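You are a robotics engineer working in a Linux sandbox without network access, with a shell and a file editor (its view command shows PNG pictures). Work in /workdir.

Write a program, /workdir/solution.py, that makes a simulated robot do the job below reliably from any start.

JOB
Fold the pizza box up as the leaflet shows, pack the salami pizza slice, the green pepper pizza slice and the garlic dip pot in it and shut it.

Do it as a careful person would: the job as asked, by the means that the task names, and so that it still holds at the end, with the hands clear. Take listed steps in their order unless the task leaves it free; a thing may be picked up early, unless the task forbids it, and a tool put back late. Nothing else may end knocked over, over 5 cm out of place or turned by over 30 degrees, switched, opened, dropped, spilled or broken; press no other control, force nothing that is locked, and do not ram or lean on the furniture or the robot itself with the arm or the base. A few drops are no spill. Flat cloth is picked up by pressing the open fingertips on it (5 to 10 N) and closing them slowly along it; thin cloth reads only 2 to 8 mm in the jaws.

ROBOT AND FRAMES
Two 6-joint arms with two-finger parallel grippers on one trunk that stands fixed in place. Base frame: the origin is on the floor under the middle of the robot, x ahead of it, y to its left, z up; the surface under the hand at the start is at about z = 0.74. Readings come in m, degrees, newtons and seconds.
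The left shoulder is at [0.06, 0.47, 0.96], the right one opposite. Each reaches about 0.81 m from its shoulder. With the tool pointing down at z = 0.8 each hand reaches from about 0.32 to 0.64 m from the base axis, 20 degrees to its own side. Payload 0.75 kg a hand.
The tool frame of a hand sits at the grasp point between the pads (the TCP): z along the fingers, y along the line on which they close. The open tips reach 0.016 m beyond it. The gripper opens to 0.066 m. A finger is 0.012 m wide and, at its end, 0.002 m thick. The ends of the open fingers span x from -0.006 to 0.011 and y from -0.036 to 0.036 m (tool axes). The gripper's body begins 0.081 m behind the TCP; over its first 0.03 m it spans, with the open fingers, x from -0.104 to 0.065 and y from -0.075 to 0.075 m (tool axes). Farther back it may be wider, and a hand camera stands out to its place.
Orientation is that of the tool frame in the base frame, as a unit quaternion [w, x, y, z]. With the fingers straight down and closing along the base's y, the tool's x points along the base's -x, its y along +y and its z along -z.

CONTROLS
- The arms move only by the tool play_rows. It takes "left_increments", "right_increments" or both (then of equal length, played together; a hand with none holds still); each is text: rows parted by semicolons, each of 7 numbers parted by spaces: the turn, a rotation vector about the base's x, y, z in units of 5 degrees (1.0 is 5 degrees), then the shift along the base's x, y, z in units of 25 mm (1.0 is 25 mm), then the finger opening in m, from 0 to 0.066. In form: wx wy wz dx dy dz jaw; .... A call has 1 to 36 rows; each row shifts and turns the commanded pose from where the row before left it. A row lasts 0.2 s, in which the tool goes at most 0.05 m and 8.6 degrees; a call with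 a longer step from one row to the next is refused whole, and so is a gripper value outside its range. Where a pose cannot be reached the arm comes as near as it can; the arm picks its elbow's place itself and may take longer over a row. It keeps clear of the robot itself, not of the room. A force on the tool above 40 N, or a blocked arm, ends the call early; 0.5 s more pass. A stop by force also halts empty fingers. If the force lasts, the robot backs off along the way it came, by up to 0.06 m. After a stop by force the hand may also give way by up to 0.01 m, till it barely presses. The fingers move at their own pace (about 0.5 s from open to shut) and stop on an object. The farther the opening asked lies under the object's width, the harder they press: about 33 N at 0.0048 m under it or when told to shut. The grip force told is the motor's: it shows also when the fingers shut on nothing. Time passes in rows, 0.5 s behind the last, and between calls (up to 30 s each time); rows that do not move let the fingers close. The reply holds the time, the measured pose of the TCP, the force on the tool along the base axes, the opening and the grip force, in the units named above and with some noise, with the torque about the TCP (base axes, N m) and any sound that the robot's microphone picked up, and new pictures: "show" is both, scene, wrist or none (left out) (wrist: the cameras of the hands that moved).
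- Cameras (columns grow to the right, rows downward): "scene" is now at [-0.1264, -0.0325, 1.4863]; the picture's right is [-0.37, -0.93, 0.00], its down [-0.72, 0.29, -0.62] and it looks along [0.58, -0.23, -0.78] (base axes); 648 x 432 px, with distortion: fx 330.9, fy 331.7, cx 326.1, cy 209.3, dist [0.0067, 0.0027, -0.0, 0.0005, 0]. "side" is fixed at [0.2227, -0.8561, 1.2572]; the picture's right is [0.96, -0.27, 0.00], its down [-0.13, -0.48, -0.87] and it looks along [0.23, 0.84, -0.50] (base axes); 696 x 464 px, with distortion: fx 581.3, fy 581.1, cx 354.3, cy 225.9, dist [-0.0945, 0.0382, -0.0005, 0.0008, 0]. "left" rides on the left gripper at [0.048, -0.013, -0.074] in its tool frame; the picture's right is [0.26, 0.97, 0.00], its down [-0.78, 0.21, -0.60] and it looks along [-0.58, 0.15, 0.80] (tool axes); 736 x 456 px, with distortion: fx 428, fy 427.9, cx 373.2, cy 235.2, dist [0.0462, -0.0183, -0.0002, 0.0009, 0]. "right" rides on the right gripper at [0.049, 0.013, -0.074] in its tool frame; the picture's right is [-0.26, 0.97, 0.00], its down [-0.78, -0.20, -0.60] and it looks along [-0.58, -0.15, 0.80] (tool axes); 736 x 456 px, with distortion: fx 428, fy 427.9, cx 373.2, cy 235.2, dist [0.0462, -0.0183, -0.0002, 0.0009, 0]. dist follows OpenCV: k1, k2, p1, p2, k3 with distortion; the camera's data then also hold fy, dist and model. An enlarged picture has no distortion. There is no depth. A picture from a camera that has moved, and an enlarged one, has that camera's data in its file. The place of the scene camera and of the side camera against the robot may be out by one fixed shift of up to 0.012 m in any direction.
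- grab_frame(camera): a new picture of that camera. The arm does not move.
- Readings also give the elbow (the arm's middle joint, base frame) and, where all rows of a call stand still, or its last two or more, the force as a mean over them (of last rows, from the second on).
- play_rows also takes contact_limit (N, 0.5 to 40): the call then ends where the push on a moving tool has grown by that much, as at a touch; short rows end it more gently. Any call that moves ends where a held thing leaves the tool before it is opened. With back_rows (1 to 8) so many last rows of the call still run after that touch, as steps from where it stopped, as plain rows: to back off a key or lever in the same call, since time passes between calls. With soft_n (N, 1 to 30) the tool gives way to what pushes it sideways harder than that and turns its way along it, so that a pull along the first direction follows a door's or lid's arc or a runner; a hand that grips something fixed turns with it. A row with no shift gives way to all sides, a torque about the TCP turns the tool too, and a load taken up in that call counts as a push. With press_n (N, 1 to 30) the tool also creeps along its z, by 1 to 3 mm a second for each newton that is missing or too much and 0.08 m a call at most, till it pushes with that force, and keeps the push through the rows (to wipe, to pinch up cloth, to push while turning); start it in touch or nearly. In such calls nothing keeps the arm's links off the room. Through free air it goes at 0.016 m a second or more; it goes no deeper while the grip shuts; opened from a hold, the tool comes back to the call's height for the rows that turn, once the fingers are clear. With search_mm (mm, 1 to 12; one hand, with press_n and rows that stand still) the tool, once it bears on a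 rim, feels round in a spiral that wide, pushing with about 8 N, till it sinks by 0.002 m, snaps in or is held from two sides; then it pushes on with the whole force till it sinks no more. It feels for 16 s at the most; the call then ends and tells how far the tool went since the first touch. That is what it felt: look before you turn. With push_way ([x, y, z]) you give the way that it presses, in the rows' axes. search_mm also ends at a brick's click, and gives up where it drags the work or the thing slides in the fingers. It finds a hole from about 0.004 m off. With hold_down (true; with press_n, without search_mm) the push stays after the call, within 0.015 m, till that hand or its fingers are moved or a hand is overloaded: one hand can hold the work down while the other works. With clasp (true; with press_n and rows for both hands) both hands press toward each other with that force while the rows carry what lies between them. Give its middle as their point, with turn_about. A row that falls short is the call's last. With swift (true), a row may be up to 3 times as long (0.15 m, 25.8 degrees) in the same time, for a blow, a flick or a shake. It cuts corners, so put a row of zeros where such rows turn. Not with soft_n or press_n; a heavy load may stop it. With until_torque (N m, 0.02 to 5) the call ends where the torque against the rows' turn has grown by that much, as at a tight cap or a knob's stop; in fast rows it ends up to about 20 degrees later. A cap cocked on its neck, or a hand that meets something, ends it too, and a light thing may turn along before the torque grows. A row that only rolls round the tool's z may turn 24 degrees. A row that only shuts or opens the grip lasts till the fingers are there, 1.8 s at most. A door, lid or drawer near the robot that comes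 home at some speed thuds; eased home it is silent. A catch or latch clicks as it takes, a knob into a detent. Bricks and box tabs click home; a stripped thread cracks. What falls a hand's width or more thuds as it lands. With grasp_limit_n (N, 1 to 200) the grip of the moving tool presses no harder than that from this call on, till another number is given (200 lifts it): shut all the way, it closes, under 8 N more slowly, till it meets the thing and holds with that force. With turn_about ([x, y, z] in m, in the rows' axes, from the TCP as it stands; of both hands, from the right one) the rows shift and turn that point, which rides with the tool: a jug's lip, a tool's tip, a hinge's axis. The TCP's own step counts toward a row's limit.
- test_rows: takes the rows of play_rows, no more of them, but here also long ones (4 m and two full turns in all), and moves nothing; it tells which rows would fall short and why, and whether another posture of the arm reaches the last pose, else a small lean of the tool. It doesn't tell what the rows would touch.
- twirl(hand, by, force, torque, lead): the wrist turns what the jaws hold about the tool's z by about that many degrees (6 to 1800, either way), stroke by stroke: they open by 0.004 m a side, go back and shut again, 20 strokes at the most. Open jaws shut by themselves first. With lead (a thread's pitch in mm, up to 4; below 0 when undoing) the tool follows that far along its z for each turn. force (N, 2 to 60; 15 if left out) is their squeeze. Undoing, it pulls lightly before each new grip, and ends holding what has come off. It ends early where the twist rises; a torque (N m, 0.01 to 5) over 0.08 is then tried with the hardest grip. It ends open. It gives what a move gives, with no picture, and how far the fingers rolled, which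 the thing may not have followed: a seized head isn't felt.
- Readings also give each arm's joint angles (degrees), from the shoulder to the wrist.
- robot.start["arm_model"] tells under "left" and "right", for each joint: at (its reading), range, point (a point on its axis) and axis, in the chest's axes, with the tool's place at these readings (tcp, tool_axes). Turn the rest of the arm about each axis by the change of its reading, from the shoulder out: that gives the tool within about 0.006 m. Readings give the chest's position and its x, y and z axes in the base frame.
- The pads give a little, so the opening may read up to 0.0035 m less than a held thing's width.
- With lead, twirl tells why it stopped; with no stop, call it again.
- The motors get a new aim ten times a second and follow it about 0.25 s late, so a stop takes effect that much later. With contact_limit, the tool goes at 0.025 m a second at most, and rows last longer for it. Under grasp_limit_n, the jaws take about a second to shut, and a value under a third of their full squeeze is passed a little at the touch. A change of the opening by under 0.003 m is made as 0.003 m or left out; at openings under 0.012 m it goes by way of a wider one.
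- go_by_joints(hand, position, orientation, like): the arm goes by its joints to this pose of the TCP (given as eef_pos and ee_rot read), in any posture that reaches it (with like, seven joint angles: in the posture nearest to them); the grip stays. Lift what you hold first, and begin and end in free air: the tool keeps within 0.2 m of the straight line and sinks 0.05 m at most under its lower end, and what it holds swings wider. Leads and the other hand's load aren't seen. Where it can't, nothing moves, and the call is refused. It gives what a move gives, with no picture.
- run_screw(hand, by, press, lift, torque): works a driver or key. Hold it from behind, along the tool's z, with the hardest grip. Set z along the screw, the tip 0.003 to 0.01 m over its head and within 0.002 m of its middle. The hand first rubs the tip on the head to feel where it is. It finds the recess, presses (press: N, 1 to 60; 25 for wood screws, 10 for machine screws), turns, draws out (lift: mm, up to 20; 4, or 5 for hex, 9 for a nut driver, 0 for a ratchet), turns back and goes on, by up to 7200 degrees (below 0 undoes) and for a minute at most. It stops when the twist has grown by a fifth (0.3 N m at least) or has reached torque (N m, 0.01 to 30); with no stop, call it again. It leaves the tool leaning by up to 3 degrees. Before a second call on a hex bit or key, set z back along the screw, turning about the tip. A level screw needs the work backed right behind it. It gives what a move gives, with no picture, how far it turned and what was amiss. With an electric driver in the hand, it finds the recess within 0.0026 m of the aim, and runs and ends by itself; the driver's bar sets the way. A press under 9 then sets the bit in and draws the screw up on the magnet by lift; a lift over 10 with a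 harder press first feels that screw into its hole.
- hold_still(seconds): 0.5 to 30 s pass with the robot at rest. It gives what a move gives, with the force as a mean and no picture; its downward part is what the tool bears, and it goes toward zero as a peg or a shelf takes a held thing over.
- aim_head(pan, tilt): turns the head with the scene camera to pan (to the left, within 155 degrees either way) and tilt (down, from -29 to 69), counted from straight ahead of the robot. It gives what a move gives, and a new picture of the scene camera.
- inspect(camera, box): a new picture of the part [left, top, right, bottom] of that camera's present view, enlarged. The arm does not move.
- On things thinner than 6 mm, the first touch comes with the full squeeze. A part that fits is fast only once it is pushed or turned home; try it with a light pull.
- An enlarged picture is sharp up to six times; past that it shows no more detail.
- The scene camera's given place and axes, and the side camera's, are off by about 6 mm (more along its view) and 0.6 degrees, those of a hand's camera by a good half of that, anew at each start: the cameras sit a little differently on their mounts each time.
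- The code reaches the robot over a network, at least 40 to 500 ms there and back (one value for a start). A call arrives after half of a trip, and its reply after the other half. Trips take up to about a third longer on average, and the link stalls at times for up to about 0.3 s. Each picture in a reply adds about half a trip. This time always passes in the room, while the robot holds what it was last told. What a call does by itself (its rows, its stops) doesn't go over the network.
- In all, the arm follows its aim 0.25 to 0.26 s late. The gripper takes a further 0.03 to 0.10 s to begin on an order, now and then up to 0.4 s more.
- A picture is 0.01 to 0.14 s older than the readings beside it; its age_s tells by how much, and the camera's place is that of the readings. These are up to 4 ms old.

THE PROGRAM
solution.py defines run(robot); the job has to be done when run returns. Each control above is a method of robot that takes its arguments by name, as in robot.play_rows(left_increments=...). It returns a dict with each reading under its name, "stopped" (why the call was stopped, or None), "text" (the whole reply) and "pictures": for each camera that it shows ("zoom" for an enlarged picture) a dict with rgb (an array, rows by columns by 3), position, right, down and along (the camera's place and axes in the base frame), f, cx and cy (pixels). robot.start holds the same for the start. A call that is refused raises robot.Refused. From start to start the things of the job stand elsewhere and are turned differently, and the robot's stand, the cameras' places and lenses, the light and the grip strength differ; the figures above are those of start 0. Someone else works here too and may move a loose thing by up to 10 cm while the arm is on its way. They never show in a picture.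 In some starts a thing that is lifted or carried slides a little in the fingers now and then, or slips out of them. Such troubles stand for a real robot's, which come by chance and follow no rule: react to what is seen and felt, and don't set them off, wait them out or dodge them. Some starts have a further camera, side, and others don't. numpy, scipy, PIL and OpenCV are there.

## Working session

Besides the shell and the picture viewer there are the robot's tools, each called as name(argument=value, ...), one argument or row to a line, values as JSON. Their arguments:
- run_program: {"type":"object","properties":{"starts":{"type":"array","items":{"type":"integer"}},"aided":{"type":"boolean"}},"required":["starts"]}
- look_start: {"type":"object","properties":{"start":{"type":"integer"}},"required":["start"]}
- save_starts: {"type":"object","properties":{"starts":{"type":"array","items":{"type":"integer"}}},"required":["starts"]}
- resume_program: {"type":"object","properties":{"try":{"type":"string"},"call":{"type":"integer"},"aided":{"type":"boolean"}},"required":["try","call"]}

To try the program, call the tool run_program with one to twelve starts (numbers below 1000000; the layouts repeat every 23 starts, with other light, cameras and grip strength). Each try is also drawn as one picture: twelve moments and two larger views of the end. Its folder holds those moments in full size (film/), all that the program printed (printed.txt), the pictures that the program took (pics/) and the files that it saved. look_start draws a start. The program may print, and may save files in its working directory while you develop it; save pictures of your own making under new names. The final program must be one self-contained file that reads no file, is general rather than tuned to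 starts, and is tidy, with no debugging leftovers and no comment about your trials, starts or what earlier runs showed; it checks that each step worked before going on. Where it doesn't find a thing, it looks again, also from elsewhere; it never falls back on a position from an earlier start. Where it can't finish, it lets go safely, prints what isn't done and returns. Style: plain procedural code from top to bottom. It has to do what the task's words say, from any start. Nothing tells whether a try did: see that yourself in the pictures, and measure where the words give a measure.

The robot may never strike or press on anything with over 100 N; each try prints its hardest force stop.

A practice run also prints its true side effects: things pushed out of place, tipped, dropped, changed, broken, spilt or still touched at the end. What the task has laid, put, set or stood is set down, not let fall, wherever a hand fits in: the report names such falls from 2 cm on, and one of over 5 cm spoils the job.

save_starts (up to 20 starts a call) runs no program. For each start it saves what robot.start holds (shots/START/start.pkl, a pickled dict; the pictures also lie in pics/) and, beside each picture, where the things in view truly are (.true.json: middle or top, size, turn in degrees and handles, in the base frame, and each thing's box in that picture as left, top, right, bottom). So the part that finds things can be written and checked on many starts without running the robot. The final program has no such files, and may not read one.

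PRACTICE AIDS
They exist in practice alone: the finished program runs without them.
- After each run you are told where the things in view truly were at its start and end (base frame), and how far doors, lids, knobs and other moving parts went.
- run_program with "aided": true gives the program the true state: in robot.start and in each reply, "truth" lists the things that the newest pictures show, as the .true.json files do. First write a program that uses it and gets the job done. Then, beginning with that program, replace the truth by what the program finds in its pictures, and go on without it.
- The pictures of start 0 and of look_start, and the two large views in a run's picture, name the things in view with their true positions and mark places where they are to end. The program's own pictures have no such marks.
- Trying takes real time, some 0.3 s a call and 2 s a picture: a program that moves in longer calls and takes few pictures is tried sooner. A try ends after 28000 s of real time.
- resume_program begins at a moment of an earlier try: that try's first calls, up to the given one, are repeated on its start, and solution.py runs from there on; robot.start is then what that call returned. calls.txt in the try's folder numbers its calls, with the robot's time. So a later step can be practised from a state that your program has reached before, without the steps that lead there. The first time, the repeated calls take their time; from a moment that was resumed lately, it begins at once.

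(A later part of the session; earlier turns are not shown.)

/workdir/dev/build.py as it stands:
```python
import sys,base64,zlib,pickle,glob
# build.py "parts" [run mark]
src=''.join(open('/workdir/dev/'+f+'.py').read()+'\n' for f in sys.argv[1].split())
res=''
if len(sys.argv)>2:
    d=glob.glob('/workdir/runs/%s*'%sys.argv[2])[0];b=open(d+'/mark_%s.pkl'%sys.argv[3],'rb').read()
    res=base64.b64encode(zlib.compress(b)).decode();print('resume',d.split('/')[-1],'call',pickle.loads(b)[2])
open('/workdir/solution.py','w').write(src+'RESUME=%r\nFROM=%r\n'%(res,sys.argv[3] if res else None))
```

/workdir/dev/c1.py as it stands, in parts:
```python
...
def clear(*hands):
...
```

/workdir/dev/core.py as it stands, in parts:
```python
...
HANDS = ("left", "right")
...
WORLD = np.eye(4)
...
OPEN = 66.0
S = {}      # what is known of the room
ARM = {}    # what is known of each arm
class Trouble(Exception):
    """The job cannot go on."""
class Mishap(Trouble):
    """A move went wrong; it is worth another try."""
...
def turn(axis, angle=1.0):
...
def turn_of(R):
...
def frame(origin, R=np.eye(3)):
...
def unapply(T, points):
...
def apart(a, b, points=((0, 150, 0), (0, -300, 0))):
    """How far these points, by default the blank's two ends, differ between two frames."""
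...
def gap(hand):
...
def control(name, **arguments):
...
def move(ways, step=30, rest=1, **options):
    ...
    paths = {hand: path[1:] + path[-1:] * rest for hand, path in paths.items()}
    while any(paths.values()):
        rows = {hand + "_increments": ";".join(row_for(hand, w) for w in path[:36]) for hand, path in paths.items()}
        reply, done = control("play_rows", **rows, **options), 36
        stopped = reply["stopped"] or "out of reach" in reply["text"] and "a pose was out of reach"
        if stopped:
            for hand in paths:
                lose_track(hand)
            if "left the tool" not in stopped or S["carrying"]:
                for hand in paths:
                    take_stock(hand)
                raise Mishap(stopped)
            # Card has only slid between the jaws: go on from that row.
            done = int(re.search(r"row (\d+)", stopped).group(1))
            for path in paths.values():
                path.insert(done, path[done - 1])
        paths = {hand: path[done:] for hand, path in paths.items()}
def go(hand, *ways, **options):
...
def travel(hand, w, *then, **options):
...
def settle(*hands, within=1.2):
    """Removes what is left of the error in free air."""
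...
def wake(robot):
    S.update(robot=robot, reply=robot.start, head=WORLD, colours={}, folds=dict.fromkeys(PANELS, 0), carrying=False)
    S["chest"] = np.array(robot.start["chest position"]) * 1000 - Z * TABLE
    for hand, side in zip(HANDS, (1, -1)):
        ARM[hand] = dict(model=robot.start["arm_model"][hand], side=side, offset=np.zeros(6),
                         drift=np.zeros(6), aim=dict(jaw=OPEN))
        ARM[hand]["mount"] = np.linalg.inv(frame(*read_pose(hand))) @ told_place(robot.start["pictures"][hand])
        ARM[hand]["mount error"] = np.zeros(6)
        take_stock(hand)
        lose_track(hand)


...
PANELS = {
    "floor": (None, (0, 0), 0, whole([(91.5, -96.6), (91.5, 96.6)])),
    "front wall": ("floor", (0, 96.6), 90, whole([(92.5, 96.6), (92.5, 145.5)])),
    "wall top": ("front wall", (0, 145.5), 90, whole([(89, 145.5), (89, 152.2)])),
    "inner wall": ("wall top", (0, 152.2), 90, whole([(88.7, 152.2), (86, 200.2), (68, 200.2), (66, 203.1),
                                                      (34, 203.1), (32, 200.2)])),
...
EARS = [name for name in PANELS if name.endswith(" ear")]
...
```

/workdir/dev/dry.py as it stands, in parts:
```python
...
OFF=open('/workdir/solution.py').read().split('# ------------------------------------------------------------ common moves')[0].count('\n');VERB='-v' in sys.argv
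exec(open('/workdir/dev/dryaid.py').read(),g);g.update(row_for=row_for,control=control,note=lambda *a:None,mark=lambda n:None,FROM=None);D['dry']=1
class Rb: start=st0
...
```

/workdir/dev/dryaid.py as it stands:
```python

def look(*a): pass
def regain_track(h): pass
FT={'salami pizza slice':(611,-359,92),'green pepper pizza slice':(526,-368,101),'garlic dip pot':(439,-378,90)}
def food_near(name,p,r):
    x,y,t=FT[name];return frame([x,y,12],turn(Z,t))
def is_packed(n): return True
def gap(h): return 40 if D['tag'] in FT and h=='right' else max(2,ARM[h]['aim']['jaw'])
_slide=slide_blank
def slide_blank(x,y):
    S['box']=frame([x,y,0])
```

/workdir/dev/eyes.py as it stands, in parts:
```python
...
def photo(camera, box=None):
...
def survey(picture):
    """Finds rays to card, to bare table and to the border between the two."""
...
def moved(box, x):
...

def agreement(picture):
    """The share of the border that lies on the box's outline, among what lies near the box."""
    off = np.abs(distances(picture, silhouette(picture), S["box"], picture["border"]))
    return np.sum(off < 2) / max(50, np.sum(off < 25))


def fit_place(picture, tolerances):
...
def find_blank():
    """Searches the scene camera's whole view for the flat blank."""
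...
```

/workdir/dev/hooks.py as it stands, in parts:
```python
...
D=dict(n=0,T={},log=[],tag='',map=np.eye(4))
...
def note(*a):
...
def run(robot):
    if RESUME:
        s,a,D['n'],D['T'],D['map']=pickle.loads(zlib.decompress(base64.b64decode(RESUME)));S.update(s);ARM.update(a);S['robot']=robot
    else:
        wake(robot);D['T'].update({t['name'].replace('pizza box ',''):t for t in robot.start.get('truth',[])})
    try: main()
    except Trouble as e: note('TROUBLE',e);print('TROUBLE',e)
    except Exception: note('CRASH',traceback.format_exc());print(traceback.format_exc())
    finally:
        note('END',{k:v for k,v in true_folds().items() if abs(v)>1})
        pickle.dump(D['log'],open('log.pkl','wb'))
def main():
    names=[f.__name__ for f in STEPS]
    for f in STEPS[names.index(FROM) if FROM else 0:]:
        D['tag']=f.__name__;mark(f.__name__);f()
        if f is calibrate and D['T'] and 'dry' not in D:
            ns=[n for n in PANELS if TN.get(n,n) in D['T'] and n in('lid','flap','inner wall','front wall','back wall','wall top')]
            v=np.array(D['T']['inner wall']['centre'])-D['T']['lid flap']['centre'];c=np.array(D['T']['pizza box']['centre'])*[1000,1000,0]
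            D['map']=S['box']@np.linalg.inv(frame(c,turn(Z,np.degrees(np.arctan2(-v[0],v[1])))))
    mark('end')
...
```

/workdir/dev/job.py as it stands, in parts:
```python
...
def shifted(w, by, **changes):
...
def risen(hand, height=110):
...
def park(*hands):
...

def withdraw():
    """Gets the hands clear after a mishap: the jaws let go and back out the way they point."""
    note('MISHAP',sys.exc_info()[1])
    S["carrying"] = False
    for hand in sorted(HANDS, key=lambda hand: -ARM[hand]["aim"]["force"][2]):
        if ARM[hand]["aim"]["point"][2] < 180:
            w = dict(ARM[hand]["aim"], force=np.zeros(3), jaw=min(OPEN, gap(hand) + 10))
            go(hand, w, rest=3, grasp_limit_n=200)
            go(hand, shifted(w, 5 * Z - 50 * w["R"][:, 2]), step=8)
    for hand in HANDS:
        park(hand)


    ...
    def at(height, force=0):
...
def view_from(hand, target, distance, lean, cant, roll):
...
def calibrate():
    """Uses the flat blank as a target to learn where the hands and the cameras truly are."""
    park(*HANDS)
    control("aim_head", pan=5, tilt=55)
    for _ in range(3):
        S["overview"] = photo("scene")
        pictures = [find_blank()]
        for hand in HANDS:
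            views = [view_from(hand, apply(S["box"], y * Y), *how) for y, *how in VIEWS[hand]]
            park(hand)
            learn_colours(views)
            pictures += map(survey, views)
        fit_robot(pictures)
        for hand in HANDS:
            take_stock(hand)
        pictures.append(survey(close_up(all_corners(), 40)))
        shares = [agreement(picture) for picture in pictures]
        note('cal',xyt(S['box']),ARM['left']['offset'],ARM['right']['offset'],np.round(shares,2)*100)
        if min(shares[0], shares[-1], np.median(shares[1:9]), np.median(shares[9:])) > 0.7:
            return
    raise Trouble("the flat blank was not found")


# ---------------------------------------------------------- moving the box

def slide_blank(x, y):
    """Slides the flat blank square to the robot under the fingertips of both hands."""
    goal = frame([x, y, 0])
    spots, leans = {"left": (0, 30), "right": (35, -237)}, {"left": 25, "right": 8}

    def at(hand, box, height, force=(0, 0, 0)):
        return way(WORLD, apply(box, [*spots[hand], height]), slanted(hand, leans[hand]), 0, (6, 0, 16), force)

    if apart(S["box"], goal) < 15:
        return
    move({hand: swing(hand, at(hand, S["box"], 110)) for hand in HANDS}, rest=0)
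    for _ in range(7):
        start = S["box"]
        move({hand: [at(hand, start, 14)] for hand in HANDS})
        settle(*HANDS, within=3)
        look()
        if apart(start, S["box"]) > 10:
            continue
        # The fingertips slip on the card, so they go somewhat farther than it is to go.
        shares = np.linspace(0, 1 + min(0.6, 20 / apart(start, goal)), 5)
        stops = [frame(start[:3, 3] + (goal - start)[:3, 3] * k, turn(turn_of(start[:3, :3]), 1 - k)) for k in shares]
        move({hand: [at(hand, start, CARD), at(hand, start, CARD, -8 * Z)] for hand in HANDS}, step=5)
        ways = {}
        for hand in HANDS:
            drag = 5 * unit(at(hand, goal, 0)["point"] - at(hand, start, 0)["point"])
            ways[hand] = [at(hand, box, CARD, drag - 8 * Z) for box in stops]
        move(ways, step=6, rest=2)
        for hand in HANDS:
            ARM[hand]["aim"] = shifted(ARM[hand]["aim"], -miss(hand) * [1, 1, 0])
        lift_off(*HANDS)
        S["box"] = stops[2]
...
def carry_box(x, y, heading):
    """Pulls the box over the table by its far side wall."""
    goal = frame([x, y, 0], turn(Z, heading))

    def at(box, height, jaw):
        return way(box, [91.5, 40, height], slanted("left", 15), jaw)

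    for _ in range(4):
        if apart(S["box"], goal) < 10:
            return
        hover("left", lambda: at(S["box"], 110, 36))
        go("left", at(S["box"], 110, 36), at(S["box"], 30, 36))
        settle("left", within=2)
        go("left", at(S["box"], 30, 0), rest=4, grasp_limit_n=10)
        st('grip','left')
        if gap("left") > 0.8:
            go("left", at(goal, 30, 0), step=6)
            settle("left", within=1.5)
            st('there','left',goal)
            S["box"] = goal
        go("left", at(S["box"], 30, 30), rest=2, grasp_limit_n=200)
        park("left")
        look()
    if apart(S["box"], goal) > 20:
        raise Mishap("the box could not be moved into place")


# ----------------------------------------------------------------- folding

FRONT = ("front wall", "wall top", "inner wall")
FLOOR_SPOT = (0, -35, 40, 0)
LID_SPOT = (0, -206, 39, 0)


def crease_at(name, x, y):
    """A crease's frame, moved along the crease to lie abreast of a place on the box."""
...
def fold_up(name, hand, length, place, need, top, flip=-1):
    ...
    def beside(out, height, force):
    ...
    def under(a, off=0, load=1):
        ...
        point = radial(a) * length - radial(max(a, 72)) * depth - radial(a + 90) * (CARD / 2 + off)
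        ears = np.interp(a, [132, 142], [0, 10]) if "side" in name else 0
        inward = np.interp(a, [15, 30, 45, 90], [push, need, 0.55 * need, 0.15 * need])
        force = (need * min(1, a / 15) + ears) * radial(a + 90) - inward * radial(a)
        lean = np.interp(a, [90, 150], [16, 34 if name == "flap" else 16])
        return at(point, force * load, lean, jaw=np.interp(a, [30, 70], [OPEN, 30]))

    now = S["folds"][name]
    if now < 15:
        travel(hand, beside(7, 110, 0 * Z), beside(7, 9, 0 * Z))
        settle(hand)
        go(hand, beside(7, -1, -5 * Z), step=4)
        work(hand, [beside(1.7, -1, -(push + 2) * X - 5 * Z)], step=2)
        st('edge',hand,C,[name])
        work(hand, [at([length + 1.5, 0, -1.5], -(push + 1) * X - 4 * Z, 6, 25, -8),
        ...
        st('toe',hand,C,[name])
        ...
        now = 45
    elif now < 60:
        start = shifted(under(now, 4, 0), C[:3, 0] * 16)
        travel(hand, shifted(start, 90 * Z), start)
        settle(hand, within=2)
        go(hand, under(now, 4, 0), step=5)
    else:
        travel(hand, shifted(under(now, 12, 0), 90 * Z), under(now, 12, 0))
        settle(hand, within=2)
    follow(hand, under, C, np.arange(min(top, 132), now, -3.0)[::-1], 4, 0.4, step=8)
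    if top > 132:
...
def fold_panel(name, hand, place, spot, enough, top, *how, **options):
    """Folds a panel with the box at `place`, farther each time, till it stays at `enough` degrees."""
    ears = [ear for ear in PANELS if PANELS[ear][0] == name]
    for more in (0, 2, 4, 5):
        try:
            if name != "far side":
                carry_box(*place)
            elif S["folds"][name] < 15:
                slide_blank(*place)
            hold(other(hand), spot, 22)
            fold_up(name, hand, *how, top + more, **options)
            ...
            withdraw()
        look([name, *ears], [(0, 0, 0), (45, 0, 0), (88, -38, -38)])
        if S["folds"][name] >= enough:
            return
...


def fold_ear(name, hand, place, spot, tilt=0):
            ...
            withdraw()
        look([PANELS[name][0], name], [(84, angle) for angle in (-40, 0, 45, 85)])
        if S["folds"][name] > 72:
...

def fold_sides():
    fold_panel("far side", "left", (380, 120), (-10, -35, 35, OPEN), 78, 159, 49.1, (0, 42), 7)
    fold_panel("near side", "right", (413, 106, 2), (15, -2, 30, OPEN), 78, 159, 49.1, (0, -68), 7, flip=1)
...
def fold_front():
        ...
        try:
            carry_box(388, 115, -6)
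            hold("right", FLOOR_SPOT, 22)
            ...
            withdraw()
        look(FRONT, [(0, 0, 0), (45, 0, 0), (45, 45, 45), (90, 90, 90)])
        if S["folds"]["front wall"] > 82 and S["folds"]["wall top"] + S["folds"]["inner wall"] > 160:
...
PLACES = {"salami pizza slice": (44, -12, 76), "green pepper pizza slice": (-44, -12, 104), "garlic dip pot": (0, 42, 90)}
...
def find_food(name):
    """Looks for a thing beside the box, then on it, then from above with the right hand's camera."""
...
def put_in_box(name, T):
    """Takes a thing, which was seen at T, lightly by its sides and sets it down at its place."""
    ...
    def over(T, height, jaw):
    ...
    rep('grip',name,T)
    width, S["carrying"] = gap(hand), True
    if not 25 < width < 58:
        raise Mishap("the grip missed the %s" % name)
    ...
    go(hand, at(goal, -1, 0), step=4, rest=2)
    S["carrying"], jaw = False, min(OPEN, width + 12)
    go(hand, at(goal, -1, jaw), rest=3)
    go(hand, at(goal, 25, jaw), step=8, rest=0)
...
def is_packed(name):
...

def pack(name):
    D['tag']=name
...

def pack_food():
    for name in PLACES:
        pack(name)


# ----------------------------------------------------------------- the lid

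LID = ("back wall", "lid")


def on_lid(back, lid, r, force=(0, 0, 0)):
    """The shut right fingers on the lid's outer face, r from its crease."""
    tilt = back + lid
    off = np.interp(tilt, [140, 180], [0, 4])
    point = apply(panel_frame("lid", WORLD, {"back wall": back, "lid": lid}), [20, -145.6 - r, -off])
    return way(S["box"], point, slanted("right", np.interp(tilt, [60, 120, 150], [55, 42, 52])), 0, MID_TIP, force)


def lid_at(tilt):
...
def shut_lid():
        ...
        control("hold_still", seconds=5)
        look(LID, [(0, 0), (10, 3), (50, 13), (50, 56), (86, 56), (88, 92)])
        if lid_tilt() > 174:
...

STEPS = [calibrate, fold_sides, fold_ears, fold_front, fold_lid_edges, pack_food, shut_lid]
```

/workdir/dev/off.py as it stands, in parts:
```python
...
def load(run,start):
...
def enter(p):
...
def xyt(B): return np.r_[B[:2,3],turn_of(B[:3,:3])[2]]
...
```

```bash
cd /workdir/dev; python3 - <<'E'
s=open('job.py').read()
def rep(a,b,n=1):
    global s
    assert s.count(a)==n,(a,s.count(a))
    s=s.replace(a,b)
rep('''    """Gets the hands clear after a mishap: the jaws let go and back out the way they point."""
    note('MISHAP',sys.exc_info()[1])
    S["carrying"] = False
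''','''    """Gets the hands clear after a mishap: food is put back, the jaws let go and back out the way they point."""
    note('MISHAP',sys.exc_info()[1])
    way_back, S["way back"] = S["way back"], []
    if way_back and gap("right") > 20:
        go("right", dict(risen("right", 80), jaw=0), *way_back, step=10)
''')
rep('''    control("aim_head", pan=5, tilt=55)
    for _ in range(3):
        S["overview"] = photo("scene")
        pictures = [find_blank()]
        for hand in HANDS:
''','''    for pan, tilt in [(5, 55), (-5, 52), (12, 57)]:
        control("aim_head", pan=pan, tilt=tilt)
        S.update(head=WORLD, overview=photo("scene"))
        pictures = [find_blank()]
        note('found',agreement(pictures[0]))
        if agreement(pictures[0]) < 0.3:
            continue
        for hand in HANDS:
''')
rep('''    raise Trouble("the flat blank was not found")

''','''    raise Trouble("the flat blank was not found")


def review(*what):
    """Looks with the hands clear; if the box is not found, the left hand's camera searches from above."""
    for y in (130, -40):
        try:
            return look(*what)
        except Mishap:
            fit_place(survey(view_from("left", np.array([420, y, 0]), 340, 15, 0, 0)), [40, 10])
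            park("left")
    look(*what)

''')
rep('''        raise Mishap("the box could not be moved into place")

''','''        raise Mishap("the box could not be moved into place")


def bring_box(x, y, heading):
    """Takes the box to where both arms reach what they have to do next."""
    if S["folds"]["far side"] < 15:
        slide_blank(x, y, heading)
    elif S["folds"]["far side"] > 70:
        carry_box(x, y, heading)

''')
rep('''def slide_blank(x, y):
    """Slides the flat blank square to the robot under the fingertips of both hands."""
    goal = frame([x, y, 0])
''','''def slide_blank(x, y, heading):
    """Slides the flat blank over the table under the fingertips of both hands."""
    goal = frame([x, y, 0], turn(Z, heading))
''')
rep('''        shares = np.linspace(0, 1 + min(0.6, 20 / apart(start, goal)), 5)
        stops = [frame(start[:3, 3] + (goal - start)[:3, 3] * k, turn(turn_of(start[:3, :3]), 1 - k)) for k in shares]
''','''        shares = np.linspace(0, 1 + min(0.6, 20 / apart(start, goal)), 5)
        shift, spin = unapply(start, goal[:3, 3]), heading - turn_of(start[:3, :3])[2]
        stops = [moved(start, share * np.r_[shift[:2], spin]) for share in shares]
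''')
rep('''    if now < 15:
        travel(hand, beside(7, 110''','''    if 15 < now < 60:
        start = shifted(under(now, 4, 0), C[:3, 0] * 16)
        travel(hand, shifted(start, 90 * Z), start)
        settle(hand, within=2)
        go(hand, under(now, 4, 0), step=5)
    else:
        travel(hand, beside(7, 110''')
rep('''    elif now < 60:
        start = shifted(under(now, 4, 0), C[:3, 0] * 16)
        travel(hand, shifted(start, 90 * Z), start)
        settle(hand, within=2)
        go(hand, under(now, 4, 0), step=5)
    else:
        travel(hand, shifted(under(now, 12, 0), 90 * Z), under(now, 12, 0))
        settle(hand, within=2)
''','')
rep('''            if name != "far side":
                carry_box(*place)
            elif S["folds"][name] < 15:
                slide_blank(*place)
''','''            bring_box(*place)
''')
rep('''            carry_box(*place)
''','''            bring_box(*place)
''')
rep('carry_box(388, 115, -6)','bring_box(388, 115, -6)')
rep('(380, 120), (-10','(380, 120, 0), (-10')
rep('''    ears = [ear for ear in PANELS if PANELS[ear][0] == name]''','''    ears = [ear for ear in EARS if PANELS[ear][0] == name]''')
rep('        look([name, *ears]','        review([name, *ears]')
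rep('        look([PANELS[name][0], name]','        review([PANELS[name][0], name]')
rep('        look(FRONT, [','        review(FRONT, [')
rep('''        withdraw()
    look()


def fold_lid''','''        withdraw()
    review()


def fold_lid''')
rep('        look(LID, [(0, 0), (10, 3), (50','        review(LID, [(0, 0), (10, 3), (50')
rep('''    width, S["carrying"] = gap(hand), True
''','''    width, S["way back"] = gap(hand), [over(T, 70, 0), at(T, 0, 0)]
''')
rep('''    S["carrying"], jaw = False, min(OPEN, width + 12)
''','''    S["way back"], jaw = [], min(OPEN, width + 12)
''')
old=s[s.index('def pack(name):'):s.index('# ----------------------------------------------------------------- the lid')]
rep(old,'''def pack_food():
    for tries_left in range(9, -1, -1):
        name = next((name for name in PLACES if not is_packed(name)), None)
        if name is None:
            return
        if not tries_left:
            raise Trouble("the %s could not be packed" % name)
        D['tag']=name
        try:
            bring_box(350, 92, -6)
            put_in_box(name, find_food(name))
            park("right")
        except Mishap:
            withdraw()
        review()


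''')
rep('''STEPS = [calibrate, fold_sides, fold_ears, fold_front, fold_lid_edges, pack_food, shut_lid]
''','''# ----------------------------------------------------------------- the job

STEPS = [("finding the blank", calibrate),
         ("folding the side walls up", fold_sides),
         ("folding the ears in", fold_ears),
         ("folding the front wall up and locking the inner wall", fold_front),
         ("folding the lid's wings and flap up", fold_lid_edges),
         ("packing the slices and the dip", pack_food),
         ("shutting the lid", shut_lid)]


def run(robot):
    wake(robot)
    for done, (_, step) in enumerate(STEPS):
        try:
            step()
        except (Trouble, robot.Refused) as trouble:
            print("Stopped: %s. Not done: %s." % (trouble, "; ".join(words for words, _ in STEPS[done:])))
            try:
                withdraw()
            except (Trouble, robot.Refused):
                print("The hands could not be moved clear.")
            return
    print("The box is folded, packed and shut.")
''')
open('job.py','w').write(s)
s=open('core.py').read()
rep('or S["carrying"]:','or S["way back"]:')
rep('''    S.update(robot=robot, reply=robot.start, head=WORLD, colours={}, folds=dict.fromkeys(PANELS, 0), carrying=False)
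''','''    S.update({"robot": robot, "reply": robot.start, "colours": {}, "folds": dict.fromkeys(PANELS, 0), "way back": []})
''')
open('core.py','w').write(s)
s=open('hooks.py').read()
rep('''    names=[f.__name__ for f in STEPS]
    for f in STEPS[''','''    names=[f.__name__ for _,f in STEPS]
    for _,f in STEPS[''')
rep("S.update(s);ARM","S.update(s);S.setdefault('way back',[]);ARM")
open('hooks.py','w').write(s)
s=open('dryaid.py').read()
rep('def slide_blank(x,y):','def slide_blank(x,y,h):')
rep("def is_packed(n): return True","PK=set()\ndef is_packed(n): return n in PK\n_put=put_in_box\ndef put_in_box(n,T): _put(n,T);PK.add(n)")
open('dryaid.py','w').write(s)
E
python3 build.py "core eyes job hooks"; timeout 550 python3 dry.py | cut -c1-150 | head -30
```

```text
far side fold_up 304 hh 12 
roll roll_inner_wall 405 hh 60  | l pan 11 inner wall [ 28  29 110  38  38  -7]
salami pizza slice put_in_box 573 hh 688  | r x 618 [  2  49  56  23  76 -95]
salami pizza slice put_in_box 575 hh 712  | r x 639 [  1  53  58  23  71 -99]
salami pizza slice put_in_box 584 hh 718  | r x 649 [  2  55  59  24  68 -99]
salami pizza slice put_in_box 586 hh 718  | r x 649 [  2  55  59  24  68 -99]
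salami pizza slice put_in_box 592 hh 715  | r x 647 [  2  54  59  24  69 -99]
salami pizza slice put_in_box 592 hh 237  | r x 638 [ 57  50  58   6  51 -16]
salami pizza slice put_in_box 597 hh 255  | r pan 12 far back ear [ 57  56  60   7  43 -18]
salami pizza slice put_in_box 599 hh 259  | r pan 12 far back ear [ 57  56  60   7  43 -18]
green pepper pizza slice put_in_box 597 hh 241  | r pan 12 near back ear [ 61  52  68  19  44 -49]
green pepper pizza slice put_in_box 599 hh 245  | r pan 12 near back ear [ 61  52  68  19  44 -49]
```

```bash
cd /workdir/dev; cat > k11.py <<'E'
exec(open('/workdir/dev/off.py').read())
for s in (3,5,6,8,10,11,13,14):
    P=load('041',s);o=enter(P[0]);z=enter(P[1]);S['overview']=o;S['folds']=dict.fromkeys(PANELS,0)
    def close_up(*a): return z
    q=find_blank();print(s,xyt(S['box']),'%.2f'%agreement(q))
E
python3 k11.py
```

```text
3 [457.2 133.7 -20.8] 1.00
5 [396.8  76.4 -17.6] 0.63
6 [448.4 119.4 -16.6] 0.66
8 [460.9  71.4   9.3] 0.85
10 [470.6 115.   -7.5] 0.80
11 [429.2  73.9 -24. ] 0.62
13 [432.6  61.6  -7.9] 1.00
14 [426.4 121.8 -26.5] 0.45
```

```bash
cd /workdir/dev; python3 - <<'E'
s=open('eyes.py').read()
s=s.replace('def agreement(picture):','def agreement(picture, within=2):').replace('np.sum(off < 2) / max','np.sum(off < within) / max')
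open('eyes.py','w').write(s)
s=open('job.py').read()
s=s.replace("note('found',agreement(pictures[0]))","note('found',agreement(pictures[0],8))").replace('agreement(pictures[0]) < 0.3','agreement(pictures[0], 8) < 0.5')
open('job.py','w').write(s)
E
sed -i 's/agreement(q)/agreement(q,8)/' k11.py; python3 k11.py; python3 build.py "core eyes job hooks"
```

```text
3 [457.2 133.7 -20.8] 1.00
5 [396.8  76.4 -17.6] 0.92
6 [448.4 119.4 -16.6] 0.95
8 [460.9  71.4   9.3] 0.99
10 [470.6 115.   -7.5] 1.00
11 [429.2  73.9 -24. ] 0.98
13 [432.6  61.6  -7.9] 1.00
14 [426.4 121.8 -26.5] 0.99
```

run_program(
  starts=[39,40,42,43,45,24,25,34,37,38],
)

```text
start 39: the program ran to its end; ended at 1263 s after 563 calls; force stops 0; side effects: none; picture: runs/042_start39/film.png
truly, at the start (base frame, m): pizza box middle [0.459, 0.105, 0.741], turned 172.0 degrees; salami pizza slice middle [0.511, -0.391, 0.762], turned 81.0 degrees; pizza box inside top [0.459, 0.103, 0.743], turned 172.0 degrees; green pepper pizza slice middle [0.426, -0.385, 0.762], turned 90.0 degrees; garlic dip pot middle [0.339, -0.378, 0.763], turned -94.0 degrees; pizza box right back ear middle [0.327, 0.002, 0.741], turned to 0.0 degrees (shut 90.0, open 0.0); pizza box right side middle [0.344, 0.121, 0.741], turned to 0.0 degrees (shut 90.0, open 0.0); pizza box back wall middle [0.441, -0.015, 0.741], turned to -0.0 degrees (shut 90.0, open 0.0); pizza board middle [0.426, -0.385, 0.746], turned -94.0 degrees; pizza box right lid wing middle [0.319, -0.118, 0.741], turned to 0.0 degrees (shut 90.0, open 0.0); pizza box right front ear middle [0.362, 0.243, 0.741], turned to -0.0 degrees (shut 90.0, open 0.0); pizza box lid flap middle [0.408, -0.24, 0.741], turned to 0.0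 degrees (shut 90.0, open 0.0); pizza box lid middle [0.424, -0.13, 0.741], turned to 0.0 degrees (shut 90.0, open 0.0); pizza box front wall middle [0.476, 0.225, 0.741], turned to -0.0 degrees (shut 90.0, open 0.0); pizza box left back ear middle [0.556, -0.032, 0.741], turned to 0.0 degrees (shut 90.0, open 0.0); pizza box left side middle [0.574, 0.088, 0.741], turned to 0.0 degrees (shut 90.0, open 0.0)
truly, at the end (base frame, m): pizza box middle [0.355, 0.109, 0.741], turned 173.0 degrees; salami pizza slice middle [0.395, 0.09, 0.753], turned 71.0 degrees; pizza box inside top [0.355, 0.107, 0.743], turned 173.0 degrees; green pepper pizza slice middle [0.31, 0.103, 0.753], turned 96.0 degrees; garlic dip pot middle [0.361, 0.15, 0.754], turned -101.0 degrees; pizza board middle [0.426, -0.385, 0.746], turned -94.0 degrees; pizza box wall top middle [0.367, 0.202, 0.791], turned to 88.7 degrees (shut 90.0, open 0.0); pizza box right front ear middle [0.305, 0.209, 0.766], turned to 89.6 degrees (shut 90.0, open 0.0); pizza box front wall middle [0.367, 0.205, 0.766], turned to 89.4 degrees (shut 90.0, open 0.0); pizza box inner wall middle [0.366, 0.198, 0.767], turned to 90.4 degrees (shut 90.0, open 0.0); pizza box lid flap middle [0.366, 0.193, 0.767], turned to 86.1 degrees (shut 90.0, open 0.0); pizza box left front ear middle [0.428, 0.194, 0.766], turned to 89.6 degrees (shut 90.0, open 0.0); pizza box right side middle [0.264, 0.12, 0.766], turned to 89.9 degrees (shut 90.0, open 0.0); pizza box right lid wing middle [0.271, 0.115, 0.769], turned to 97.0 degrees (shut 90.0, open 0.0); pizza box lid middle [0.354, 0.102, 0.789], turned to 93.6 degrees (shut 90.0, open 0.0); pizza box left lid wing middle [0.438, 0.094, 0.769], turned to 97.8 degrees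 (shut 90.0, open 0.0)
truly, parts that move: pizza box right back ear turns from 90 (shut) to 0 (open) degrees: 0 at the start, -64.1 to 166.5 on the way, 89.4 at the end; pizza box right side turns from 90 (shut) to 0 (open) degrees: 0 at the start, 0 to 158 on the way, 89.9 at the end; pizza box back wall turns from 90 (shut) to 0 (open) degrees: -0 at the start, -0.2 to 90.5 on the way, 87.5 at the end; pizza box right lid wing turns from 90 (shut) to 0 (open) degrees: 0 at the start, 0 to 169.2 on the way, 97 at the end; pizza box right front ear turns from 90 (shut) to 0 (open) degrees: -0 at the start, -68.6 to 160.6 on the way, 89.6 at the end; pizza box lid flap turns from 90 (shut) to 0 (open) degrees: 0 at the start, 0 to 133.9 on the way, 86.1 at the end; pizza box lid turns from 90 (shut) to 0 (open) degrees: 0 at the start, -2.6 to 93.6 on the way, 93.6 at the end; pizza box front wall turns from 90 (shut) to 0 (open) degrees: -0 at the start, -0 to 90.7 on the way, 89.4 at the end

start 40: the program ran to its end; ended at 1231 s after 603 calls; force stops 0; side effects: green pepper pizza slice was let fall 4 cm into its place; picture: runs/042_start40/film.png
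truly, at the start (base frame, m): pizza box middle [0.473, 0.1, 0.741], turned -174.0 degrees; salami pizza slice middle [0.569, -0.378, 0.762], turned 97.0 degrees; pizza box inside top [0.473, 0.099, 0.743], turned -174.0 degrees; green pepper pizza slice middle [0.486, -0.396, 0.762], turned 106.0 degrees; garlic dip pot middle [0.4, -0.415, 0.763], turned -78.0 degrees; pizza box right back ear middle [0.371, -0.032, 0.741], turned to 0.0 degrees (shut 90.0, open 0.0); pizza box right side middle [0.358, 0.088, 0.741], turned to 0.0 degrees (shut 90.0, open 0.0); pizza box right lid wing middle [0.393, -0.15, 0.741], turned to 0.0 degrees (shut 90.0, open 0.0); pizza box back wall middle [0.486, -0.02, 0.741], turned to -0.0 degrees (shut 90.0, open 0.0); pizza board middle [0.486, -0.396, 0.746], turned -78.0 degrees; pizza box lid flap middle [0.51, -0.246, 0.741], turned to 0.0 degrees (shut 90.0, open 0.0); pizza box lid middle [0.498, -0.136, 0.741], turned to 0.0 degrees (shut 90.0, open 0.0); pizza box right front ear middle [0.345, 0.21, 0.741], turned to -0.0 degrees (shut 90.0, open 0.0); pizza box front wall middle [0.46, 0.221, 0.741], turned to -0.0 degrees (shut 90.0, open 0.0); pizza box left back ear middle [0.601, -0.007, 0.741], turned to 0.0 degrees (shut 90.0, open 0.0); pizza box wall top middle [0.457, 0.249, 0.741], turned to -0.0 degrees (shut 90.0, open 0.0)
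truly, at the end (base frame, m): pizza box middle [0.351, 0.097, 0.741], turned 173.0 degrees; salami pizza slice middle [0.395, 0.075, 0.753], turned 62.0 degrees; pizza box inside top [0.351, 0.096, 0.743], turned 173.0 degrees; green pepper pizza slice middle [0.432, -0.126, 0.75], turned 94.0 degrees; garlic dip pot middle [0.4, -0.415, 0.763], turned -78.0 degrees; pizza box lid flap middle [0.312, -0.234, 0.761], turned to 74.5 degrees (shut 90.0, open 0.0); pizza board middle [0.486, -0.396, 0.746], turned -78.0 degrees; pizza box wall top middle [0.362, 0.19, 0.791], turned to 88.7 degrees (shut 90.0, open 0.0); pizza box right front ear middle [0.3, 0.197, 0.766], turned to 89.6 degrees (shut 90.0, open 0.0); pizza box front wall middle [0.363, 0.194, 0.766], turned to 89.4 degrees (shut 90.0, open 0.0); pizza box inner wall middle [0.362, 0.186, 0.767], turned to 90.5 degrees (shut 90.0, open 0.0); pizza box left front ear middle [0.424, 0.183, 0.766], turned to 89.6 degrees (shut 90.0, open 0.0); pizza box left lid wing middle [0.407, -0.152, 0.761], turned to 96.4 degrees (shut 90.0, open 0.0); pizza box lid middle [0.323, -0.138, 0.742], turned to -0.0 degrees (shut 90.0, open 0.0); pizza box right lid wing middle [0.237, -0.131, 0.761], turned to 90.4 degrees (shut 90.0, open 0.0); pizza box right side middle [0.26, 0.108, 0.766], turned to 90.0 degrees (shut 90.0, open 0.0)
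truly, parts that move: pizza box right back ear turns from 90 (shut) to 0 (open) degrees: 0 at the start, -64.3 to 170.4 on the way, 89.8 at the end; pizza box right side turns from 90 (shut) to 0 (open) degrees: 0 at the start, 0 to 157.4 on the way, 90 at the end; pizza box right lid wing turns from 90 (shut) to 0 (open) degrees: 0 at the start, 0 to 165.2 on the way, 90.4 at the end; pizza box back wall turns from 90 (shut) to 0 (open) degrees: -0 at the start, -0.4 to 0.6 on the way, 0 at the end; pizza box lid flap turns from 90 (shut) to 0 (open) degrees: 0 at the start, 0 to 134.6 on the way, 74.5 at the end; pizza box lid turns from 90 (shut) to 0 (open) degrees: 0 at the start, 0 to 0.2 on the way, -0 at the end; pizza box right front ear turns from 90 (shut) to 0 (open) degrees: -0 at the start, -64.4 to 158.9 on the way, 89.6 at the end; pizza box front wall turns from 90 (shut) to 0 (open) degrees: -0 at the start, -0 to 90.6 on the way, 89.4 at the end
TROUBLE the green pepper pizza slice was not found

start 42: the program ran to its end; ended at 1326 s after 580 calls; force stops 0; side effects: none; picture: runs/042_start42/film.png
truly, at the start (base frame, m): pizza box middle [0.449, 0.14, 0.741], turned 164.0 degrees; salami pizza slice middle [0.554, -0.407, 0.762], turned 70.0 degrees; pizza box inside top [0.449, 0.138, 0.743], turned 164.0 degrees; green pepper pizza slice middle [0.472, -0.385, 0.762], turned 79.0 degrees; garlic dip pot middle [0.387, -0.362, 0.763], turned -105.0 degrees; pizza board middle [0.472, -0.385, 0.746], turned -105.0 degrees; pizza box lid flap middle [0.355, -0.196, 0.741], turned to 0.0 degrees (shut 90.0, open 0.0); pizza box right back ear middle [0.305, 0.055, 0.741], turned to 0.0 degrees (shut 90.0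, open 0.0); pizza box right lid wing middle [0.282, -0.063, 0.741], turned to 0.0 degrees (shut 90.0, open 0.0); pizza box right side middle [0.337, 0.171, 0.741], turned to 0.0 degrees (shut 90.0, open 0.0); pizza box back wall middle [0.416, 0.023, 0.741], turned to -0.0 degrees (shut 90.0, open 0.0); pizza box lid middle [0.385, -0.089, 0.741], turned to 0.0 degrees (shut 90.0, open 0.0); pizza box left lid wing middle [0.486, -0.121, 0.741], turned to 0.0 degrees (shut 90.0, open 0.0); pizza box left back ear middle [0.528, -0.008, 0.741], turned to 0.0 degrees (shut 90.0, open 0.0); pizza box right front ear middle [0.371, 0.289, 0.741], turned to -0.0 degrees (shut 90.0, open 0.0); pizza box left side middle [0.561, 0.108, 0.741], turned to 0.0 degrees (shut 90.0, open 0.0)
truly, at the end (base frame, m): pizza box middle [0.348, 0.093, 0.741], turned 174.0 degrees; salami pizza slice middle [0.391, 0.076, 0.753], turned 70.0 degrees; pizza box inside top [0.348, 0.091, 0.743], turned 174.0 degrees; green pepper pizza slice middle [0.303, 0.085, 0.753], turned 97.0 degrees; garlic dip pot middle [0.352, 0.133, 0.754], turned -111.0 degrees; pizza board middle [0.472, -0.385, 0.746], turned -105.0 degrees; pizza box wall top middle [0.358, 0.186, 0.791], turned to 88.1 degrees (shut 90.0, open 0.0); pizza box right front ear middle [0.297, 0.193, 0.766], turned to 89.6 degrees (shut 90.0, open 0.0); pizza box front wall middle [0.359, 0.189, 0.766], turned to 89.4 degrees (shut 90.0, open 0.0); pizza box inner wall middle [0.358, 0.182, 0.767], turned to 91.0 degrees (shut 90.0, open 0.0); pizza box lid flap middle [0.358, 0.177, 0.768], turned to 86.5 degrees (shut 90.0, open 0.0); pizza box left front ear middle [0.421, 0.179, 0.766], turned to 89.6 degrees (shut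 90.0, open 0.0); pizza box right side middle [0.257, 0.103, 0.766], turned to 90.0 degrees (shut 90.0, open 0.0); pizza box right lid wing middle [0.264, 0.098, 0.77], turned to 97.9 degrees (shut 90.0, open 0.0); pizza box lid middle [0.347, 0.086, 0.789], turned to 93.2 degrees (shut 90.0, open 0.0); pizza box left lid wing middle [0.431, 0.079, 0.77], turned to 98.0 degrees (shut 90.0, open 0.0)
truly, parts that move: pizza box lid flap turns from 90 (shut) to 0 (open) degrees: 0 at the start, 0 to 135.6 on the way, 86.5 at the end; pizza box right back ear turns from 90 (shut) to 0 (open) degrees: 0 at the start, -63.6 to 167.3 on the way, 89.4 at the end; pizza box right lid wing turns from 90 (shut) to 0 (open) degrees: 0 at the start, 0 to 168.4 on the way, 97.9 at the end; pizza box right side turns from 90 (shut) to 0 (open) degrees: 0 at the start, 0 to 158.1 on the way, 90 at the end; pizza box back wall turns from 90 (shut) to 0 (open) degrees: -0 at the start, -0.7 to 90.5 on the way, 87.5 at the end; pizza box lid turns from 90 (shut) to 0 (open) degrees: 0 at the start, 0 to 93.2 on the way, 93.2 at the end; pizza box left lid wing turns from 90 (shut) to 0 (open) degrees: 0 at the start, 0 to 168.9 on the way, 98 at the end; pizza box left back ear turns from 90 (shut) to 0 (open) degrees: 0 at the start, -58.8 to 152.1 on the way, 89.4 at the end

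start 43: the program ran to its end; ended at 1326 s after 592 calls; force stops 0; side effects: none; picture: runs/042_start43/film.png
truly, at the start (base frame, m): pizza box middle [0.466, 0.095, 0.741], turned 153.0 degrees; salami pizza slice middle [0.489, -0.367, 0.762], turned 82.0 degrees; pizza box inside top [0.465, 0.094, 0.743], turned 153.0 degrees; green pepper pizza slice middle [0.404, -0.363, 0.762], turned 91.0 degrees; garlic dip pot middle [0.316, -0.359, 0.763], turned -93.0 degrees; pizza box right back ear middle [0.308, 0.039, 0.741], turned to 0.0 degrees (shut 90.0, open 0.0); pizza box back wall middle [0.411, -0.013, 0.741], turned to -0.0 degrees (shut 90.0, open 0.0); pizza board middle [0.404, -0.363, 0.746], turned -93.0 degrees; pizza box right lid wing middle [0.263, -0.072, 0.741], turned to 0.0 degrees (shut 90.0, open 0.0); pizza box right side middle [0.362, 0.147, 0.741], turned to 0.0 degrees (shut 90.0, open 0.0); pizza box lid middle [0.359, -0.117, 0.741], turned to 0.0 degrees (shut 90.0, open 0.0); pizza box left back ear middle [0.515, -0.065, 0.741], turned to 0.0 degrees (shut 90.0, open 0.0); pizza box left lid wing middle [0.453, -0.167, 0.741], turned to 0.0 degrees (shut 90.0, open 0.0); pizza box left side middle [0.57, 0.043, 0.741], turned to 0.0 degrees (shut 90.0, open 0.0); pizza box lid flap middle [0.309, -0.216, 0.741], turned to 0.0 degrees (shut 90.0, open 0.0); pizza box right front ear middle [0.417, 0.257, 0.741], turned to -0.0 degrees (shut 90.0, open 0.0)
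truly, at the end (base frame, m): pizza box middle [0.359, 0.098, 0.741], turned 174.0 degrees; salami pizza slice middle [0.397, 0.081, 0.753], turned 73.0 degrees; pizza box inside top [0.359, 0.097, 0.743], turned 174.0 degrees; green pepper pizza slice middle [0.312, 0.088, 0.753], turned 99.0 degrees; garlic dip pot middle [0.364, 0.14, 0.754], turned -98.0 degrees; pizza board middle [0.404, -0.363, 0.746], turned -93.0 degrees; pizza box wall top middle [0.368, 0.191, 0.791], turned to 89.1 degrees (shut 90.0, open 0.0); pizza box right front ear middle [0.307, 0.197, 0.765], turned to 89.6 degrees (shut 90.0, open 0.0); pizza box front wall middle [0.369, 0.195, 0.766], turned to 89.4 degrees (shut 90.0, open 0.0); pizza box inner wall middle [0.368, 0.187, 0.767], turned to 90.1 degrees (shut 90.0, open 0.0); pizza box lid flap middle [0.368, 0.183, 0.768], turned to 87.7 degrees (shut 90.0, open 0.0); pizza box left front ear middle [0.431, 0.185, 0.766], turned to 89.6 degrees (shut 90.0, open 0.0); pizza box right side middle [0.268, 0.107, 0.766], turned to 91.2 degrees (shut 90.0, open 0.0); pizza box right lid wing middle [0.273, 0.104, 0.77], turned to 91.3 degrees (shut 90.0, open 0.0); pizza box lid middle [0.358, 0.092, 0.789], turned to 92.2 degrees (shut 90.0, open 0.0); pizza box left lid wing middle [0.443, 0.087, 0.77], turned to 98.0 degrees (shut 90.0, open 0.0)
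truly, parts that move: pizza box right back ear turns from 90 (shut) to 0 (open) degrees: 0 at the start, -64.7 to 166.8 on the way, 89.5 at the end; pizza box back wall turns from 90 (shut) to 0 (open) degrees: -0 at the start, -0.7 to 90.5 on the way, 88.6 at the end; pizza box right lid wing turns from 90 (shut) to 0 (open) degrees: 0 at the start, 0 to 165 on the way, 91.3 at the end; pizza box right side turns from 90 (shut) to 0 (open) degrees: 0 at the start, 0 to 158.1 on the way, 91.2 at the end; pizza box lid turns from 90 (shut) to 0 (open) degrees: 0 at the start, 0 to 92.2 on the way, 92.2 at the end; pizza box left back ear turns from 90 (shut) to 0 (open) degrees: 0 at the start, -46.8 to 156.5 on the way, 89.5 at the end; pizza box left lid wing turns from 90 (shut) to 0 (open) degrees: 0 at the start, 0 to 169 on the way, 98 at the end; pizza box left side turns from 90 (shut) to 0 (open) degrees: 0 at the start, 0 to 152.3 on the way, 89.2 at the end

start 45: the program ran to its end; ended at 1190 s after 557 calls; force stops 0; side effects: none; picture: runs/042_start45/film.png
truly, at the start (base frame, m): pizza box middle [0.424, 0.118, 0.741], turned 163.0 degrees; salami pizza slice middle [0.499, -0.408, 0.762], turned 88.0 degrees; pizza box inside top [0.423, 0.117, 0.743], turned 163.0 degrees; green pepper pizza slice middle [0.414, -0.412, 0.762], turned 97.0 degrees; garlic dip pot middle [0.326, -0.416, 0.763], turned -87.0 degrees; pizza board middle [0.414, -0.412, 0.746], turned -87.0 degrees; pizza box back wall middle [0.388, 0.003, 0.741], turned to -0.0 degrees (shut 90.0, open 0.0); pizza box right back ear middle [0.277, 0.038, 0.741], turned to 0.0 degrees (shut 90.0, open 0.0); pizza box right side middle [0.313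, 0.153, 0.741], turned to 0.0 degrees (shut 90.0, open 0.0); pizza box lid flap middle [0.32, -0.214, 0.741], turned to 0.0 degrees (shut 90.0, open 0.0); pizza box lid middle [0.353, -0.108, 0.741], turned to 0.0 degrees (shut 90.0, open 0.0); pizza box right lid wing middle [0.251, -0.079, 0.741], turned to 0.0 degrees (shut 90.0, open 0.0); pizza box left back ear middle [0.499, -0.031, 0.741], turned to 0.0 degrees (shut 90.0, open 0.0); pizza box left side middle [0.535, 0.084, 0.741], turned to 0.0 degrees (shut 90.0, open 0.0); pizza box left lid wing middle [0.454, -0.143, 0.741], turned to 0.0 degrees (shut 90.0, open 0.0); pizza box front wall middle [0.46, 0.234, 0.741], turned to -0.0 degrees (shut 90.0, open 0.0)
truly, at the end (base frame, m): pizza box middle [0.348, 0.099, 0.741], turned 173.0 degrees; salami pizza slice middle [0.392, 0.083, 0.753], turned 70.0 degrees; pizza box inside top [0.348, 0.097, 0.743], turned 173.0 degrees; green pepper pizza slice middle [0.303, 0.093, 0.753], turned 97.0 degrees; garlic dip pot middle [0.352, 0.142, 0.754], turned -93.0 degrees; pizza board middle [0.414, -0.412, 0.746], turned -87.0 degrees; pizza box wall top middle [0.359, 0.192, 0.791], turned to 88.7 degrees (shut 90.0, open 0.0); pizza box right front ear middle [0.297, 0.199, 0.766], turned to 89.6 degrees (shut 90.0, open 0.0); pizza box front wall middle [0.359, 0.195, 0.766], turned to 89.4 degrees (shut 90.0, open 0.0); pizza box inner wall middle [0.359, 0.188, 0.767], turned to 90.4 degrees (shut 90.0, open 0.0); pizza box lid flap middle [0.358, 0.184, 0.766], turned to 86.1 degrees (shut 90.0, open 0.0); pizza box left front ear middle [0.421, 0.185, 0.766], turned to 89.6 degrees (shut 90.0, open 0.0); pizza box right side middle [0.257,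 0.11, 0.766], turned to 89.9 degrees (shut 90.0, open 0.0); pizza box right lid wing middle [0.262, 0.105, 0.769], turned to 93.2 degrees (shut 90.0, open 0.0); pizza box lid middle [0.347, 0.092, 0.789], turned to 93.7 degrees (shut 90.0, open 0.0); pizza box left lid wing middle [0.431, 0.085, 0.769], turned to 98.0 degrees (shut 90.0, open 0.0)
truly, parts that move: pizza box back wall turns from 90 (shut) to 0 (open) degrees: -0 at the start, -0.6 to 90.5 on the way, 87.5 at the end; pizza box right back ear turns from 90 (shut) to 0 (open) degrees: 0 at the start, -66.9 to 165.1 on the way, 89.4 at the end; pizza box right side turns from 90 (shut) to 0 (open) degrees: 0 at the start, 0 to 159.2 on the way, 89.9 at the end; pizza box lid flap turns from 90 (shut) to 0 (open) degrees: 0 at the start, 0 to 135.7 on the way, 86.1 at the end; pizza box lid turns from 90 (shut) to 0 (open) degrees: 0 at the start, 0 to 93.7 on the way, 93.7 at the end; pizza box right lid wing turns from 90 (shut) to 0 (open) degrees: 0 at the start, 0 to 169.6 on the way, 93.2 at the end; pizza box left back ear turns from 90 (shut) to 0 (open) degrees: 0 at the start, -76.6 to 154 on the way, 89.4 at the end; pizza box left side turns from 90 (shut) to 0 (open) degrees: 0 at the start, 0 to 160.4 on the way, 89.6 at the end

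start 24: the program ran to its end; ended at 1164 s after 571 calls; force stops 0; side effects: none; picture: runs/042_start24/film.png
truly, at the start (base frame, m): pizza box middle [0.389, 0.115, 0.741], turned 153.0 degrees; salami pizza slice middle [0.627, -0.398, 0.762], turned 75.0 degrees; pizza box inside top [0.389, 0.113, 0.743], turned 153.0 degrees; green pepper pizza slice middle [0.543, -0.384, 0.762], turned 84.0 degrees; garlic dip pot middle [0.456, -0.369, 0.763], turned -100.0 degrees; pizza box back wall middle [0.334, 0.007, 0.741], turned to -0.0 degrees (shut 90.0, open 0.0); pizza box right back ear middle [0.231, 0.06, 0.741], turned to 0.0 degrees (shut 90.0, open 0.0); pizza box left back ear middle [0.438, -0.045, 0.741], turned to 0.0 degrees (shut 90.0, open 0.0); pizza box right side middle [0.286, 0.168, 0.741], turned to 0.0 degrees (shut 90.0, open 0.0); pizza box left side middle [0.493, 0.062, 0.741], turned to 0.0 degrees (shut 90.0, open 0.0); pizza box lid middle [0.281, -0.096, 0.741], turned to 0.0 degrees (shut 90.0, open 0.0); pizza box right lid wing middle [0.185, -0.051, 0.741], turned to 0.0 degrees (shut 90.0, open 0.0); pizza box left lid wing middle [0.374, -0.148, 0.741], turned to 0.0 degrees (shut 90.0, open 0.0); pizza box front wall middle [0.444, 0.223, 0.741], turned to -0.0 degrees (shut 90.0, open 0.0); pizza box wall top middle [0.457, 0.248, 0.741], turned to -0.0 degrees (shut 90.0, open 0.0); pizza box right front ear middle [0.342, 0.277, 0.741], turned to -0.0 degrees (shut 90.0, open 0.0)
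truly, at the end (base frame, m): pizza box middle [0.352, 0.102, 0.741], turned 174.0 degrees; salami pizza slice middle [0.39, 0.082, 0.753], turned 71.0 degrees; pizza box inside top [0.352, 0.101, 0.743], turned 174.0 degrees; green pepper pizza slice middle [0.307, 0.093, 0.753], turned 98.0 degrees; garlic dip pot middle [0.355, 0.142, 0.754], turned -106.0 degrees; pizza box wall top middle [0.362, 0.195, 0.791], turned to 89.3 degrees (shut 90.0, open 0.0); pizza box right front ear middle [0.3, 0.202, 0.766], turned to 89.6 degrees (shut 90.0, open 0.0); pizza box front wall middle [0.363, 0.199, 0.766], turned to 89.4 degrees (shut 90.0, open 0.0); pizza box inner wall middle [0.362, 0.191, 0.766], turned to 89.9 degrees (shut 90.0, open 0.0); pizza box lid flap middle [0.361, 0.187, 0.767], turned to 87.3 degrees (shut 90.0, open 0.0); pizza board middle [0.543, -0.384, 0.746], turned -100.0 degrees; pizza box left front ear middle [0.424, 0.188, 0.766], turned to 89.6 degrees (shut 90.0, open 0.0); pizza box right side middle [0.261, 0.112, 0.766], turned to 90.1 degrees (shut 90.0, open 0.0); pizza box right lid wing middle [0.265, 0.109, 0.769], turned to 90.7 degrees (shut 90.0, open 0.0); pizza box lid middle [0.351, 0.096, 0.789], turned to 92.6 degrees (shut 90.0, open 0.0); pizza box left lid wing middle [0.436, 0.09, 0.769], turned to 96.1 degrees (shut 90.0, open 0.0)
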